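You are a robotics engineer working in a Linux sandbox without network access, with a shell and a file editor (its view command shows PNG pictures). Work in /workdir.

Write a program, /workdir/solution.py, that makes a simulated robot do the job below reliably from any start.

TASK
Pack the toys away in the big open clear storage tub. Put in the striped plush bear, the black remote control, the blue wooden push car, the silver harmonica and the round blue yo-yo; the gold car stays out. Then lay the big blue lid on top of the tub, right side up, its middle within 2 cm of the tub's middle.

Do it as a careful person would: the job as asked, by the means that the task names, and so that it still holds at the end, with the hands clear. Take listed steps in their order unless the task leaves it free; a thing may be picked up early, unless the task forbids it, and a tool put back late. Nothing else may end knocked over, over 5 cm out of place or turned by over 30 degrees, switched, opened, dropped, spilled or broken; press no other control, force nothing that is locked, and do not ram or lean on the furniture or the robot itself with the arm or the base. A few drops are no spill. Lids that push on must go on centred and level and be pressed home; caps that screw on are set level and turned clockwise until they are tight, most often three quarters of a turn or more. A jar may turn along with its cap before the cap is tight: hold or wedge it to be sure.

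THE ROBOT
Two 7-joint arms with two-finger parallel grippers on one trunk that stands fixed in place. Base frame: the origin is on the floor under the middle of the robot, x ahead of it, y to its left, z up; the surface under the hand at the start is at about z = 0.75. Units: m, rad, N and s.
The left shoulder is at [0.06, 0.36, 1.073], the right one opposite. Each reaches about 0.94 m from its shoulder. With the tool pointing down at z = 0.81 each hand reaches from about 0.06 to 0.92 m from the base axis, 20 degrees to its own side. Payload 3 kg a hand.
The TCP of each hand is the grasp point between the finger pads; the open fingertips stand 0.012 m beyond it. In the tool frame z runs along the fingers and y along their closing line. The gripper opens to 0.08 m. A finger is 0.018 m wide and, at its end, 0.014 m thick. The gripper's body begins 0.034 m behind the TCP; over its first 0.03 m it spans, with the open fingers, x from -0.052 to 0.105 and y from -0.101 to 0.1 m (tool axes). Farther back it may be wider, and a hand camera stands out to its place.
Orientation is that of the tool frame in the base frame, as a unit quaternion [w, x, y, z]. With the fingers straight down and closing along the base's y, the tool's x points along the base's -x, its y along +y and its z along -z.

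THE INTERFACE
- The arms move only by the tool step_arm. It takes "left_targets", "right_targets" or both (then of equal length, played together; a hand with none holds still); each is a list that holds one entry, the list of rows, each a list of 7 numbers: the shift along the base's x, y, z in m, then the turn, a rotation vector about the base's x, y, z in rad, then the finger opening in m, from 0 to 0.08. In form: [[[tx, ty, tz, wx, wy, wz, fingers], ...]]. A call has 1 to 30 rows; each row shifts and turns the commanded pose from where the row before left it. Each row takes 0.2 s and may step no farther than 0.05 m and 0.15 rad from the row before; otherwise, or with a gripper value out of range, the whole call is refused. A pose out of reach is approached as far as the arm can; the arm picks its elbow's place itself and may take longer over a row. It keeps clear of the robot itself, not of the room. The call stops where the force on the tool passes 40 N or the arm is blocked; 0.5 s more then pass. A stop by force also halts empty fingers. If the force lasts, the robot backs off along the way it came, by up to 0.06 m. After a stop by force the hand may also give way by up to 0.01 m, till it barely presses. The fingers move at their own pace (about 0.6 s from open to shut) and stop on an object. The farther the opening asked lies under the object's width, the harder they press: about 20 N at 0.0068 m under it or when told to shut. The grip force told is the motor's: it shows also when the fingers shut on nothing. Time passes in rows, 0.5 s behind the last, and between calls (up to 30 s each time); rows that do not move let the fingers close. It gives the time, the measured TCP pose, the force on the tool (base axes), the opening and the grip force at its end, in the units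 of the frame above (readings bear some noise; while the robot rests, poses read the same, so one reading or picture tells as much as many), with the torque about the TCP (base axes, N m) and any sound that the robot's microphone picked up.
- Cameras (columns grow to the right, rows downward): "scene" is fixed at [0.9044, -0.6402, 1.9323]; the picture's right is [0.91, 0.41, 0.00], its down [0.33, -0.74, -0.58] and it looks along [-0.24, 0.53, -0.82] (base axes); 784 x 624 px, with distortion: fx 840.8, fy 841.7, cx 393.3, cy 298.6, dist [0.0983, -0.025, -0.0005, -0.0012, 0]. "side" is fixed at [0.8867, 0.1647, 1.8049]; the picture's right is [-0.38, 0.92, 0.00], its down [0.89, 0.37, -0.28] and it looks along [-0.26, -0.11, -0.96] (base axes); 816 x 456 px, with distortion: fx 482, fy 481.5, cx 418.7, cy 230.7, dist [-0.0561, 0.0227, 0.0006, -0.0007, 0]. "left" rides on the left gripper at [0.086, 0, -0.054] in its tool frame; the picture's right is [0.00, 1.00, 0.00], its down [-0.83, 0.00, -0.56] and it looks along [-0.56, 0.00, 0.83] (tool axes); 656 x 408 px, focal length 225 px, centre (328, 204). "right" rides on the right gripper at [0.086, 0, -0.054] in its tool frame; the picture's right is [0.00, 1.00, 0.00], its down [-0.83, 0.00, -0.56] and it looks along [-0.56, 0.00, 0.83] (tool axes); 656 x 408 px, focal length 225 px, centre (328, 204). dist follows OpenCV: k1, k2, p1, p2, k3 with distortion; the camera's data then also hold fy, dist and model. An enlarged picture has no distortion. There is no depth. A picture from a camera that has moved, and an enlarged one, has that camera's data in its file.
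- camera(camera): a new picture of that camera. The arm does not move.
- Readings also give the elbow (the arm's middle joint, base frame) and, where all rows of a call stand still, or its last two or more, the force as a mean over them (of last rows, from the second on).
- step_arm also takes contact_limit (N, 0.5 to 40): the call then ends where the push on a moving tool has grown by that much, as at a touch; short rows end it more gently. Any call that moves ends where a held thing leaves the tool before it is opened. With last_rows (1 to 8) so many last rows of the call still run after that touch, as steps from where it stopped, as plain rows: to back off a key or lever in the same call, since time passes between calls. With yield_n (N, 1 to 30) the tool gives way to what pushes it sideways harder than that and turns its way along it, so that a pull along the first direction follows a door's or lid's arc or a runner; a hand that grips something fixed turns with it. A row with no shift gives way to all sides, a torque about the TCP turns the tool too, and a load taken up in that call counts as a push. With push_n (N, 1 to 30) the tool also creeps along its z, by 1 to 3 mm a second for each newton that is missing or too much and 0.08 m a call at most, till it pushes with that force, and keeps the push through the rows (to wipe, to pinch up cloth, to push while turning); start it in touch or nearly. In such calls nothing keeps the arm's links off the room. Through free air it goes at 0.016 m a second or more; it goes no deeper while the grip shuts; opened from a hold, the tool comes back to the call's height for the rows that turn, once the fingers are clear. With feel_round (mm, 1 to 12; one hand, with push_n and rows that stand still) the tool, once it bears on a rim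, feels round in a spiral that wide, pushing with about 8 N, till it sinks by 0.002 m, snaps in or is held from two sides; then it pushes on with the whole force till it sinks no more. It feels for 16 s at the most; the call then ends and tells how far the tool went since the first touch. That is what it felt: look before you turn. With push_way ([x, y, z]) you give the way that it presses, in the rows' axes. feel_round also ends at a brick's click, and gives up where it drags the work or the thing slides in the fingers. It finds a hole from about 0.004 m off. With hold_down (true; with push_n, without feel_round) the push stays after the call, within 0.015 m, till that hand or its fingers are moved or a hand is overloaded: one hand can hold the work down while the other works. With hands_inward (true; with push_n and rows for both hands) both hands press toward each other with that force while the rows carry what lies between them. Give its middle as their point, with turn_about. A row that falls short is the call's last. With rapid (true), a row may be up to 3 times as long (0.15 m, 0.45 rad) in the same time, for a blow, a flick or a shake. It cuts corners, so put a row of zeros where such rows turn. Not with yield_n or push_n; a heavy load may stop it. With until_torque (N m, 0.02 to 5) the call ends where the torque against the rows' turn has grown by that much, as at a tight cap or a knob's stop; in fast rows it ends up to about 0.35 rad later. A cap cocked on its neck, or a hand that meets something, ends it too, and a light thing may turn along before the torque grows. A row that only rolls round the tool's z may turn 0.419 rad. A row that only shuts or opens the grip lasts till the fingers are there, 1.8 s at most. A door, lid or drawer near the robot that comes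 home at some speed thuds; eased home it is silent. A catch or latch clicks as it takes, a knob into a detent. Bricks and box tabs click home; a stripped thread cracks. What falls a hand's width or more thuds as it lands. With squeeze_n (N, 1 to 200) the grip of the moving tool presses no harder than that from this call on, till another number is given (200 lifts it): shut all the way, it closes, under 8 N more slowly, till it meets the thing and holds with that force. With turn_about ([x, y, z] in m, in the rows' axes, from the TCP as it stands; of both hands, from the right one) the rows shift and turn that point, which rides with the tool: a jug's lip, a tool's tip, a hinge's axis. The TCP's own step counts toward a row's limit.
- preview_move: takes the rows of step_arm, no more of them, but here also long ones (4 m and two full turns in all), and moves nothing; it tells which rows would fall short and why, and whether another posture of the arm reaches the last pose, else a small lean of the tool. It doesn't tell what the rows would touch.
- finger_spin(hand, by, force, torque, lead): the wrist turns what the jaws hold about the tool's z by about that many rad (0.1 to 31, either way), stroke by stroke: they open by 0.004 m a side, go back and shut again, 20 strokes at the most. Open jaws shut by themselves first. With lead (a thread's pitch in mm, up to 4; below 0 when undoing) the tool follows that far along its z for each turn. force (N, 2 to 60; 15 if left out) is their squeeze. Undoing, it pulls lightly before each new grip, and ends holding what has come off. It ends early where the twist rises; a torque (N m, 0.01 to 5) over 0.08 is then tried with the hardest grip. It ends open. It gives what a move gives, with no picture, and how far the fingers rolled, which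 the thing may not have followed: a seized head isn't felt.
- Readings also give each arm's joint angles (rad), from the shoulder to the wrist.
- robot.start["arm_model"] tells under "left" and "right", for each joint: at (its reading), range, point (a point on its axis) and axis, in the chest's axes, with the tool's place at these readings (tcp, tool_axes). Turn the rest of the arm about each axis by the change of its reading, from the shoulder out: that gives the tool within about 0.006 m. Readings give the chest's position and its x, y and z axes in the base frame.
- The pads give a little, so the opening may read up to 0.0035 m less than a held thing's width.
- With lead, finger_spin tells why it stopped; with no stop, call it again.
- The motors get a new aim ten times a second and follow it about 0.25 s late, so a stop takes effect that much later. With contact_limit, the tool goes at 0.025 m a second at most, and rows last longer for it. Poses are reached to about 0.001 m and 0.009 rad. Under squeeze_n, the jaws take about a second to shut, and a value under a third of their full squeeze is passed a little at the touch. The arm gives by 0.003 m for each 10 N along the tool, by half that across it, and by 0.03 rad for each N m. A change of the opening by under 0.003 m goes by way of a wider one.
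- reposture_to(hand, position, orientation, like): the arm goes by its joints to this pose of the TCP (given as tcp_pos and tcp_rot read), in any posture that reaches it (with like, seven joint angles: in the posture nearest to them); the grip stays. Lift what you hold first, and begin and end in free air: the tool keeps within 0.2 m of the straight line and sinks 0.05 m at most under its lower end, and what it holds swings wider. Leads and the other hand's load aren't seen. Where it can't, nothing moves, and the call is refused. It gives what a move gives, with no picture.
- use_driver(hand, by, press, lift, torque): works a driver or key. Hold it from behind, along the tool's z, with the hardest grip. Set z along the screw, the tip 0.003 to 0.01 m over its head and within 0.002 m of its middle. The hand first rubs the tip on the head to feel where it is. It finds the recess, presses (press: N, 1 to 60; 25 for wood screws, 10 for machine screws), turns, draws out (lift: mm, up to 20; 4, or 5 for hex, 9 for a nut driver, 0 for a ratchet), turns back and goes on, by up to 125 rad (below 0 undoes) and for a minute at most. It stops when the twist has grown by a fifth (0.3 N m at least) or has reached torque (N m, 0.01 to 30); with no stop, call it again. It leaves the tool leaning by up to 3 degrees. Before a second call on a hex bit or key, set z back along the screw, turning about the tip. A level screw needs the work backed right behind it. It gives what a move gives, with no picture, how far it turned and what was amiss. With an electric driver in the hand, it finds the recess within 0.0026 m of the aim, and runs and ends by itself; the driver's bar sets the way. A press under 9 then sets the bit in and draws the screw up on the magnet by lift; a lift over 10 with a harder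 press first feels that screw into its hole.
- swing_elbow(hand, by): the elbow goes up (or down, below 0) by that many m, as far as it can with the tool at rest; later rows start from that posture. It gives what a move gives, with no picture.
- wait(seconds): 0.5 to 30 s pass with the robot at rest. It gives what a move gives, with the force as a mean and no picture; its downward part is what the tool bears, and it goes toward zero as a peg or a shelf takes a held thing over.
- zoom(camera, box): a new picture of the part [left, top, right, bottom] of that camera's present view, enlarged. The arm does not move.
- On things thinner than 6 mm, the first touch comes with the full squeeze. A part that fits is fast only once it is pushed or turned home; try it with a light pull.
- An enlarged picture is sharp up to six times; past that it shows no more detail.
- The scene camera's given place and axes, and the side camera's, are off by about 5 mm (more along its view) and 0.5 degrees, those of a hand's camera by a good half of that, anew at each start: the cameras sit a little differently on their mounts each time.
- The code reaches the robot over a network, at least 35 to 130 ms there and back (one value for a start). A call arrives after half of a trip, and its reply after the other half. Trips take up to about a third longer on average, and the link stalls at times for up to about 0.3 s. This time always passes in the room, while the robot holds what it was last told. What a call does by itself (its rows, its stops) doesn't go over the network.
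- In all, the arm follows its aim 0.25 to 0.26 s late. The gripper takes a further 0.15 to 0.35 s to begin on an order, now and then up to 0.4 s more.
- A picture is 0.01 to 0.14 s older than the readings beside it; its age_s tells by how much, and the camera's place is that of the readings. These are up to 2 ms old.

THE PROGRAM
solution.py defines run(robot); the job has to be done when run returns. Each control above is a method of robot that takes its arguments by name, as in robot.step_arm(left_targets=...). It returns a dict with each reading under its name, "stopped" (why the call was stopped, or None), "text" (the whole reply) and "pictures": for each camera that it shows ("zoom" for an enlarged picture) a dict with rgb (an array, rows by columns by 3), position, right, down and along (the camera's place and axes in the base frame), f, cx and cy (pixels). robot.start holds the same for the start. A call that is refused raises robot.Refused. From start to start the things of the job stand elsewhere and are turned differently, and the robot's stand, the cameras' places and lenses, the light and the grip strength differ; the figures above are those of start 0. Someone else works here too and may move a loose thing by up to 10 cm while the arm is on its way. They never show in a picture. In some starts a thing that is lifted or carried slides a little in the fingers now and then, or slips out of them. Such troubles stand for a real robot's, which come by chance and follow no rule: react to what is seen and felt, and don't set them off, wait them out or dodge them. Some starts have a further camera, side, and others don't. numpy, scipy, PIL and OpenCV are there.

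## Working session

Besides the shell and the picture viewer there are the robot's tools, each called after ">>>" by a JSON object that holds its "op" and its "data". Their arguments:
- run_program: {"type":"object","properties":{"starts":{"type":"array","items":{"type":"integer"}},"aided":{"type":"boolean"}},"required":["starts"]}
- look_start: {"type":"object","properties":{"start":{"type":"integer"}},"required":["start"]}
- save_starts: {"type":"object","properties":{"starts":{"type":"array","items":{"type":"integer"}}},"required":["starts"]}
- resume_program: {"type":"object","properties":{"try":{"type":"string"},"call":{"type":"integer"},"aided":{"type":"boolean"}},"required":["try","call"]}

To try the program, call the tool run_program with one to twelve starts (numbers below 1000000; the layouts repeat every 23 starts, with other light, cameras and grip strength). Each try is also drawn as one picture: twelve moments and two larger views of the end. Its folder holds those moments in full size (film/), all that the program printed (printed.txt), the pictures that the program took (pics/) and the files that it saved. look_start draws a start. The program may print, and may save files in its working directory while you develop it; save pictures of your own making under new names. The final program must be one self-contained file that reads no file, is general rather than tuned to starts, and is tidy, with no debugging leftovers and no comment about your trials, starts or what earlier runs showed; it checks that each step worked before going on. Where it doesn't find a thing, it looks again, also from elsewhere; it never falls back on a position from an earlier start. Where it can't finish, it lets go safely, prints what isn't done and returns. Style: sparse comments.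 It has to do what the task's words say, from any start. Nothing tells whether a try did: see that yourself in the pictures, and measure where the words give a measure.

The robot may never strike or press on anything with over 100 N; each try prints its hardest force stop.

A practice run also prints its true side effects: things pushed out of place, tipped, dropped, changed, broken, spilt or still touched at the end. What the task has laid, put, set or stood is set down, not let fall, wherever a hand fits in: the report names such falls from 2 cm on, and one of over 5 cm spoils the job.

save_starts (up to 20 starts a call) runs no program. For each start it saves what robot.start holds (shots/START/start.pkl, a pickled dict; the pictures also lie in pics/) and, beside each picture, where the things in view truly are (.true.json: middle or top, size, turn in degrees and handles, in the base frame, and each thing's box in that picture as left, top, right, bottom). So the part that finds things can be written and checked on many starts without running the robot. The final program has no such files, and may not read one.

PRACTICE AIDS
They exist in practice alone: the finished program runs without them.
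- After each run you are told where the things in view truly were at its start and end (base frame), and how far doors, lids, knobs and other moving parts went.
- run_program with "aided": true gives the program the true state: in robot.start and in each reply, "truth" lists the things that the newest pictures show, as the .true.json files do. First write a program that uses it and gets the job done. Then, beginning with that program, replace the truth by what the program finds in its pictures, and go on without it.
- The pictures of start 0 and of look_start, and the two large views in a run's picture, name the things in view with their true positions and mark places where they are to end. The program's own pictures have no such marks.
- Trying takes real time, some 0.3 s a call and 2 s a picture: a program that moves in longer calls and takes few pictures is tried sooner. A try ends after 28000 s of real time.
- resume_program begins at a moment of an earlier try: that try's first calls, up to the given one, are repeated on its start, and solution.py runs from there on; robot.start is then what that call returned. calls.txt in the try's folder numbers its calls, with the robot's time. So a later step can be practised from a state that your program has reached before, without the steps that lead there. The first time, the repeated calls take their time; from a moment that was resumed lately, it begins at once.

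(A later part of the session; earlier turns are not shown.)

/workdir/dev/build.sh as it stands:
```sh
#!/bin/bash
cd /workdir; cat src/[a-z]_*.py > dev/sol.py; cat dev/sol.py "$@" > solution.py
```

```bash
cd /workdir; cat src/a_base.py src/e_arm.py src/g_job.py
```

```text
"""Pack five toys into the clear tub and lay the blue lid on it."""
from collections import Counter
from contextlib import suppress
from dataclasses import dataclass, replace
from functools import cached_property, lru_cache
from itertools import product

import cv2
import numpy as np
from scipy.ndimage import gaussian_filter1d
from scipy.optimize import least_squares
from scipy.spatial.transform import Rotation

TABLE = 0.75
SIDES = {"left": 1, "right": -1}
OTHER = {"left": "right", "right": "left"}
SHOULDER = {side: np.array([0.06, 0.36 * s, 1.073]) for side, s in SIDES.items()}
WRIST_REACH = 0.7165
OPEN = 0.08
UP = np.array([0.0, 0.0, 1.0])
DOWN = np.diag([-1.0, 1.0, -1.0, 1.0])
DEG = np.pi / 180


class Halt(Exception):
    """A move or a check went wrong, so the step is begun anew."""


class GiveUp(Exception):
    """The job cannot be finished."""


# ---------------------------------------------------------------- poses (4 x 4)

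def shift(x=0.0, y=0.0, z=0.0):
    pose = np.eye(4)
    pose[:3, 3] = x, y, z
    return pose


def turn(x=0.0, y=0.0, z=0.0):
    pose = np.eye(4)
    pose[:3, :3] = cv2.Rodrigues(np.array([x, y, z], float))[0]
    return pose


def on_table(x, y, yaw, height=0.0):
    return shift(x, y, TABLE + height) @ turn(z=yaw)


def at_height(pose, z):
    return shift(z=z - pose[2, 3]) @ pose


def apply(pose, points):
    return np.asarray(points) @ pose[:3, :3].T + pose[:3, 3]


def yaw_of(pose):
    return np.arctan2(pose[1, 0], pose[0, 0])


def wrap(angle, period=2 * np.pi):
    return (angle + period / 2) % period - period / 2


def rotvec(pose):
    return Rotation.from_matrix(pose[:3, :3]).as_rotvec()


def gap(a, b):
    return np.linalg.norm(a[:2, 3] - b[:2, 3])


def unit(vector):
    return vector / max(np.linalg.norm(vector), 1e-9)


def lean_and_yaw(side, tool):
    """Split a tool pose into its lean and a yaw that is unwrapped to suit the last joint."""
    axis = np.array([tool[1, 2], -tool[0, 2], 0.0])
    lean = unit(axis) * np.arccos(np.clip(-tool[2, 2], -1, 1))
    out = tool[:2, 3] - SHOULDER[side][:2]
    middle = np.arctan2(out[1], out[0]) - SIDES[side] * np.pi / 4
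    twist = wrap(yaw_of(turn(*-lean) @ tool @ DOWN) - middle)
    return lean, middle + twist, twist


def wrist_of(side, tool, rise=0.0):
    along = tool[:3, 2]
    flange = tool[:3, 3] - 0.207 * along
    back = SHOULDER[side] + rise * UP - flange
    return flange + 0.088 * unit(back - along * (back @ along))


def reachable(side, tool, spare=0.0):
    stretch = np.linalg.norm(wrist_of(side, tool) - SHOULDER[side])
    if not 0.23 < stretch < WRIST_REACH - spare:
        return False
    outward = tool[:2, 2] @ unit(tool[:2, 3] - SHOULDER[side][:2])
    if outward > 0.25 + stretch:
        return False
    return abs(lean_and_yaw(side, tool)[2]) < 2.6


# ---------------------------------------------------------------- moving

TRAVEL = TABLE + 0.22
UPPER_ARM, FOREARM = 0.3266, 0.3928


def plain_posture(side, tool):
    """Joint angles, roughly, with the elbow upright between shoulder and wrist."""
    x, y, z = reach = wrist_of(side, tool) - SHOULDER[side]
    span = min(np.linalg.norm(reach), WRIST_REACH)
    raised = np.arccos((span ** 2 + UPPER_ARM ** 2 - FOREARM ** 2) / (2 * span * UPPER_ARM))
    bent = np.arccos((span ** 2 - UPPER_ARM ** 2 - FOREARM ** 2) / (2 * FOREARM * UPPER_ARM))
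    shoulder, elbow = np.arctan2(np.hypot(x, y), z) - raised - 14.6 * DEG, bent + 26.7 * DEG
    wrist = np.pi - shoulder - elbow - np.arcsin(tool[:2, 2] @ unit(reach[:2]))
    s = SIDES[side]
    return np.array([-s * np.arctan2(y, x), shoulder, 0, elbow, 0, wrist, s * lean_and_yaw(side, tool)[2] - np.pi / 4])


class Arms:
    """Straight, guarded moves of the two hands, and their latest readings."""

    def __init__(self, robot):
        self.robot, self.reading = robot, robot.start
        self.aim = {side: self.pose(side) for side in SIDES}
        self.opening = dict.fromkeys(SIDES, OPEN)

    def pose(self, side):
        pose = shift(*self.reading[f"{side}_tcp_pos"])
        pose[:3, :3] = Rotation.from_quat(np.roll(self.reading[f"{side}_tcp_rot"], -1)).as_matrix()
        return pose

    def width(self, side):
        return self.reading[f"{side}_width"]

    def holds(self, side):
        self.reading = self.robot.wait(seconds=0.5)
        return self.opening[side] == 0 and self.width(side) > 0.005

    def rows(self, side, waypoints, stride):
        rows, here = [], self.aim[side]
        for goal in waypoints:
            start, end = (np.r_[pose[:3, 3], np.hstack(lean_and_yaw(side, pose)[:2])] for pose in (here, goal))
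            change = end - start
            swing = np.linalg.norm(change[3:6]) + abs(change[6])
            count = int(np.ceil(max(np.linalg.norm(change[:3]) / stride, swing / min(0.14, 5 * stride), 1)))
            pace = np.ones(count) if count < 3 else np.r_[0.3, 0.7, np.ones(count), 0.6, 0.3, 0.15]
            for part in np.cumsum(pace) / pace.sum():
                state = start + part * change
                there = shift(*state[:3]) @ turn(*state[3:6]) @ turn(z=state[6]) @ DOWN
                step = np.r_[there[:3, 3] - here[:3, 3], rotvec(there @ np.linalg.inv(here)), self.opening[side]]
                rows.append(step.tolist())
                here = there
        return rows

    def follow(self, routes, stride, **options):
        """Move the hands along their waypoints, to arrive together, until a stop; gives how far short they ended."""
        rows = {side: self.rows(side, route, stride) for side, route in routes.items()}
        count = max(map(len, rows.values()))
        for side in rows:
            rows[side][:0] = [[0.0] * 6 + [float(self.opening[side])]] * (count - len(rows[side]))
        for first in range(0, count, 30):
            targets = {f"{side}_targets": [rows[side][first:first + 30]] for side in rows}
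            self.reading = self.robot.step_arm(**targets, **options)
            if self.reading["stopped"]:
                break
        misses = []
        for side, route in routes.items():
            off = np.linalg.inv(self.pose(side)) @ route[-1]
            misses.append(max(np.linalg.norm(off[:3, 3]), 0.1 * np.linalg.norm(rotvec(off))))
            self.aim[side] = self.pose(side) if self.reading["stopped"] or misses[-1] > 0.006 else route[-1]
        return max(misses)

    def go_both(self, routes, stride=0.04):
        if self.follow(routes, stride) > 0.012 or self.reading["stopped"]:
            raise Halt(self.reading["stopped"] or "the arm fell short")

    def go(self, side, *waypoints, stride=0.04):
        self.go_both({side: waypoints}, stride)

    def feel(self, side, goal, force=2.5, via=()):
        """Creep toward the goal until a touch; gives the way that is left."""
        self.aim[side] = self.pose(side)
        return self.follow({side: [*via, goal]}, 0.004, contact_limit=force)

    def ease(self, side):
        """Take the load off fingertips that bear on something, since they may snag there as they shut."""
        if self.reading[f"{side}_contact_force"][2] > 1.5:
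            self.follow({side: [shift(z=0.0018) @ self.aim[side]]}, 0.004)

    def back_off(self, side, step):
        self.aim[side] = self.pose(side)
        self.follow({side: [shift(z=0.004) @ self.aim[side] @ step]}, 0.01)

    def set_fingers(self, side, opening, squeeze=200):
        self.opening[side] = opening
        self.follow({side: [self.aim[side]]}, 0.04, squeeze_n=squeeze)

    def route(self, side, goal):
        """Up, across at a height that clears the tub, and down."""
        here = self.aim[side]
        if gap(here, goal) < 0.012 and np.abs(here - goal)[:3, :3].max() < 0.12:
            return [goal]
        return [at_height(pose, TRAVEL) for pose in (here, goal) if pose[2, 3] < TRAVEL - 0.005] + [goal]

    def unwind(self, side):
        """Bring a drifted elbow upright, since the arm cannot stretch out from such a posture."""
        if abs(self.reading[f"{side}_joint angles"][2]) < 0.4:
            return
        self.follow({side: [at_height(self.aim[side], max(self.aim[side][2, 3], TRAVEL + 0.03))]}, 0.04)
        pose = self.pose(side)
        with suppress(self.robot.Refused):
            self.reading = self.robot.reposture_to(
                hand=side, position=pose[:3, 3].tolist(), like=plain_posture(side, pose).tolist(),
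                orientation=np.roll(Rotation.from_matrix(pose[:3, :3]).as_quat(), 1).tolist())
            self.aim[side] = pose

    def travel(self, goals):
        """Take the empty hands to these poses, opening them on the way."""
        for side in goals:
            self.unwind(side)
            self.opening[side] = OPEN
        self.go_both({side: self.route(side, goal) for side, goal in goals.items()})

    def park(self, side):
        rest = shift(0.52, 0.6 * SIDES[side], TABLE + 0.33) @ DOWN
        if gap(self.aim[side], rest) > 0.02:
            self.travel({side: rest})

    def reach(self, side, goal):
        self.park(OTHER[side])
        self.travel({side: goal})


# ---------------------------------------------------------------- the job

class Job:
    def __init__(self, robot):
        self.arms = Arms(robot)
        self.world = World(robot, self.arms)
        self.item = self.grasp = None
        self.tried = []
        self.tries, self.misses, self.draws, self.drags, self.repacks = (Counter() for _ in range(5))
        self.unsighted = set()

    def undone(self):
        """The toys that are not in the tub below its rim, and the lid unless it lies level and centred on top."""
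        world = self.world
        done = [toy for toy, thing in world.packed().items() if thing.top < TABLE + TUB_HEIGHT - 0.004 or self.repacks[toy] > 1]
        lid = world.things.get(LID)
        if lid and gap(lid.pose, world.tub) < 0.011 and abs(lid.pose[2, 3] - TABLE - LID_SEAT) < 0.014 and lid.tilt < 6 * DEG:
            done.append(LID)
        return [item for item in (*TOYS, LID) if item not in done]

    def work(self):
        """Pack the toys in their order, leaving one for later only if it resists, then lay the lid on."""
        trouble = "it does not come right"
        for _ in range(90):
            try:
                self.world.refresh()
                undone = self.undone()
                if not undone:
                    return
                item = self.item = min(undone, key=lambda item: (item is LID, self.tries[item] // 8))
                self.tries[item] += 1
                if self.tries[item] > (20 if item is LID else 15):
                    break
                self.cover() if item is LID else self.pack(item)
            except Halt as halt:
                trouble = str(halt)
                self.recover()
        raise GiveUp(trouble)

    def recover(self):
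        """Set down what is still held where it was taken from, and lift the hand."""
        if not self.grasp:
            return
        arms, side, home = self.arms, self.grasp.side, self.grasp.tool
        with suppress(Halt):
            arms.park(OTHER[side])
            if arms.holds(side) and gap(arms.aim[side], home) > 0.012:
                self.carry(self.item, *arms.route(side, shift(z=0.06) @ home), stride=0.02)
        if arms.holds(side):
            arms.feel(side, at_height(arms.aim[side], home[2, 3]))
        self.let_go(self.grasp.opening)

    def let_go(self, opening):
        arms, side, self.grasp = self.arms, self.grasp.side, None
        arms.set_fingers(side, opening)
        here = arms.aim[side]
        arms.follow({side: [at_height(here, max(here[2, 3] + 0.03, TABLE + 0.15))]}, 0.015)

    def take(self, item, grasp):
        """Lower the hand round the thing, watching that it stays put, and grip it. Gives the grasp as made."""
        arms, world, side = self.arms, self.world, grasp.side
        self.tried.append(grasp.tool)
        self.misses[item] += 1
        for confirmed in (False, True):
            arms.reach(side, shift(z=0.1) @ grasp.tool)
            thing, seen = world.things[item], world.recheck(item, side)
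            if seen.score < SEEN or gap(seen.pose, thing.pose) > 0.015:
                world.lose(item, thing.middle)
                raise Halt(f"the {item.name} is not where it was")
            world.things[item] = seen
            if drift(thing, seen) > 0.02:
                raise Halt(f"the {item.name} lies otherwise")
            grasp = self.grasp = replace(grasp, tool=seen.pose @ np.linalg.inv(thing.pose) @ grasp.tool)
            arms.opening[side] = grasp.opening
            arms.go(side, shift(z=0.06) @ grasp.tool)
            if arms.feel(side, grasp.tool, 3.5) > grasp.grip.leeway:
                world.lose(item, seen.middle)
                raise Halt(f"the fingers do not get round the {item.name}")
            if confirmed:
                break
            late = world.recheck(item, side)
            if late.score > 0.35 and drift(seen, late) < 0.014:
                break
            self.let_go(grasp.opening)
        arms.ease(side)
        arms.set_fingers(side, 0.0, 10 if grasp.grip.risk else 200)
        world.lose(item, seen.middle)
        if not -(0.05 if item.soft else 0.009) < arms.width(side) - grasp.grip.width < 0.007:
            raise Halt(f"the {item.name} is not gripped")
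        self.misses[item] = 0
        return grasp

    def pack(self, toy):
        world = self.world
        thing = world.things[toy]
        self.repacks[toy] += toy in world.packed()
        others = world.obstacles(toy)
        options = grasps(toy, thing, others, self.tried)
        plan = plan_stow(toy, thing, options, Packer(world.tub, world.packed(toy)))
        draw = None
        if not plan or self.draws[toy] < 2 and (plan[0].cost > 3 or plan[1].cost > 0.045 or plan[1].fall > 0.018):
            draw = plan_draw(thing, options, others, world.tub)
        if draw and plan and np.linalg.norm(draw[1]) < 0.015:
            draw = None
        awkward = (draw or plan)[0].cost + 2 * self.misses[toy] ** 2 if draw or plan else np.inf
        drag = awkward > 8 and toy not in world.packed() and plan_drag(toy, thing, others, world.tub, self.tried)
        if drag and drag[0].cost * 2 ** (1 + self.drags[toy]) < awkward:
            self.drag(toy, *drag)
        elif draw:
            grasp = self.take(toy, draw[0])
            if thing.shape.round and grasp.grip.x > 0.008:
                self.deepen(toy, grasp)
            self.draw(toy, grasp, *draw[1:])
        elif plan:
            self.stow(toy, thing.shape, self.take(toy, plan[0]), plan[1])
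        else:
            world.lose(toy, thing.middle)
            raise Halt(f"there is no way to grip the {toy.name}")

    def carry(self, item, *waypoints, stride, escort=None):
        """Move what is held, noting where it is in case it slips. The escort is a route for the other hand."""
        side = self.grasp.side
        try:
            self.arms.go_both({side: waypoints, OTHER[side]: escort} if escort else {side: waypoints}, stride)
        finally:
            self.world.lose(item, (self.arms.pose(side) @ self.grasp.held)[:3, 3])

    def deepen(self, toy, grasp):
        """A round thing pinched short of its middle squirts out when lifted, so slide it in and grip it again."""
        arms, side = self.arms, grasp.side
        short = (grasp.tool - grasp.tool @ grasp.held)[:2, 3]
        self.carry(toy, shift(*0.75 * short) @ grasp.tool, stride=0.006)
        arms.set_fingers(side, grasp.opening)
        arms.go(side, grasp.tool, stride=0.006)
        arms.set_fingers(side, 0.0, 20)
        if not arms.holds(side):
            raise Halt(f"the {toy.name} is not gripped")

    def draw(self, toy, grasp, move, lift):
        """Shift the toy to where it can be gripped better."""
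        goal = shift(*move) @ grasp.tool
        self.carry(toy, shift(z=lift) @ grasp.tool, at_height(goal, grasp.tool[2, 3] + lift), stride=0.012)
        self.arms.feel(grasp.side, shift(z=-0.002) @ goal)
        self.let_go(grasp.opening)
        self.draws[toy] += 1

    def drag(self, toy, press, move):
        """Slide a toy clear with the shut fingertips bearing lightly on it."""
        arms, side = self.arms, press.side
        self.tried.append(press.tool)
        self.misses[toy] = 0
        self.drags[toy] += 1
        hover, over = shift(z=0.11) @ press.tool, shift(z=0.008) @ press.tool
        arms.reach(side, hover)
        self.grasp = press
        self.world.lose(toy, (press.tool @ press.held)[:3, 3] + move / 2)
        arms.set_fingers(side, 0.0, 10)
        arms.go(side, at_height(over @ PORCH, hover[2, 3]), shift(z=0.04) @ over @ PORCH, stride=0.02)
        left = arms.feel(side, shift(z=-0.015) @ press.tool, 2, via=[over @ PORCH, over])
        if 0.004 < left < 0.04:
            arms.follow({side: [shift(*move) @ arms.aim[side]]}, 0.004, push_n=4, push_way=[0, 0, -1])
        arms.back_off(side, PORCH)
        self.let_go(0.0)

    def doubt_tub(self, item):
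        """What is held can hide the tub, so put it down for a proper look, but only once."""
        if item not in self.unsighted:
            self.unsighted.add(item)
            raise Halt("the tub is not where it was")

    def stow(self, toy, shape, grasp, stow):
        arms, world, side = self.arms, self.world, grasp.side
        high = TABLE + 0.14 + grasp.grip.z
        self.carry(toy, at_height(grasp.tool, high), at_height(stow.tool, high), stride=0.03)
        for margin in (0.0, 0.004, 0.008):
            held = Sighting(shape, arms.pose(side) @ grasp.held)
            if not world.track_tub([world.shoot(side)], [held]):
                self.doubt_tub(toy)
            stow = Packer(world.tub, world.packed(), margin).best(toy, shape, grasp)
            if not stow:
                break
            self.carry(toy, at_height(stow.tool, high - 0.01), stride=0.02)
            left = arms.feel(side, shift(z=-0.001) @ stow.tool)
            if not arms.holds(side):
                raise Halt(f"the {toy.name} slipped")
            if left < 0.009 + 2 * margin:
                self.let_go(release_opening(toy, grasp.grip))
                world.put(toy, Sighting(shape, stow.rest))
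                return
            self.carry(toy, at_height(arms.aim[side], high), stride=0.02)
        raise Halt(f"there is no room for the {toy.name}")

    def cover(self):
        arms, world = self.arms, self.world
        lying = world.things[LID].pose
        grasp, seat = plan_lid(lying, world.tub, world.obstacles(LID), self.tried)
        side, other = grasp.side, OTHER[grasp.side]
        arms.park(other)
        arms.unwind(other)
        grasp = self.take(LID, grasp)
        held = sagging(grasp.held)
        level = on_table(*lying[:2, 3], yaw_of(lying)) @ np.linalg.inv(held)
        over = shift(z=0.045) @ world.tub @ seat @ np.linalg.inv(held)
        x, y = world.tub[:2, 3] + (-0.03, 0.29 * SIDES[other])
        watch = looking_from(x, y, 0.33, SIDES[side] * 80 * DEG, 52 * DEG)
        self.carry(LID, at_height(grasp.tool, TRAVEL), at_height(level, TRAVEL), over, stride=0.02, escort=[watch])
        # The other hand's camera shows how the lid really hangs.
        for above in (0.03, 0.018, -0.003):
            view, tool = world.shoot(other), arms.pose(side)
            lid = fit_held_lid(view, tool, held)
            if lid.score < SEEN:
                raise Halt("the lid is not in the hand")
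            if above < 0.03:
                world.track_tub([view], [lid])
            elif not world.find_tub([view], [lid]):
                self.doubt_tub(LID)
            held = np.linalg.inv(tool) @ lid.pose
            goal = shift(z=above) @ world.tub @ seat @ np.linalg.inv(held)
            if above > 0:
                self.carry(LID, goal, stride=0.009)
        if arms.feel(side, goal, 3) > 0.018:
            raise Halt("the lid does not go down on the tub")
        self.let_go(0.03)
        world.put(LID, Sighting(LID_SHAPE, world.tub @ seat))
        world.track_tub([world.shoot(other)])


def run(robot):
    job = Job(robot)
    try:
        job.work()
    except (GiveUp, robot.Refused) as trouble:
        job.recover()
        print(f"Stopped, because {trouble}. Not in place:", ", ".join(item.name for item in job.undone()))
    for side in SIDES:
        with suppress(Halt):
            job.arms.park(side)
```

```bash
cd /workdir; dev/build.sh; cp solution.py dev/v6.py; rm -rf dev/src_v6; cp -r src dev/src_v6; python3 -c "import solution; print('ok')"; python3 -m pyflakes solution.py 2>&1 | head; md5sum solution.py
```

```text
ok
python3.13: No module named pyflakes
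1fc6d9fe9c7bd37399ce6fff37bdc04b  solution.py
```

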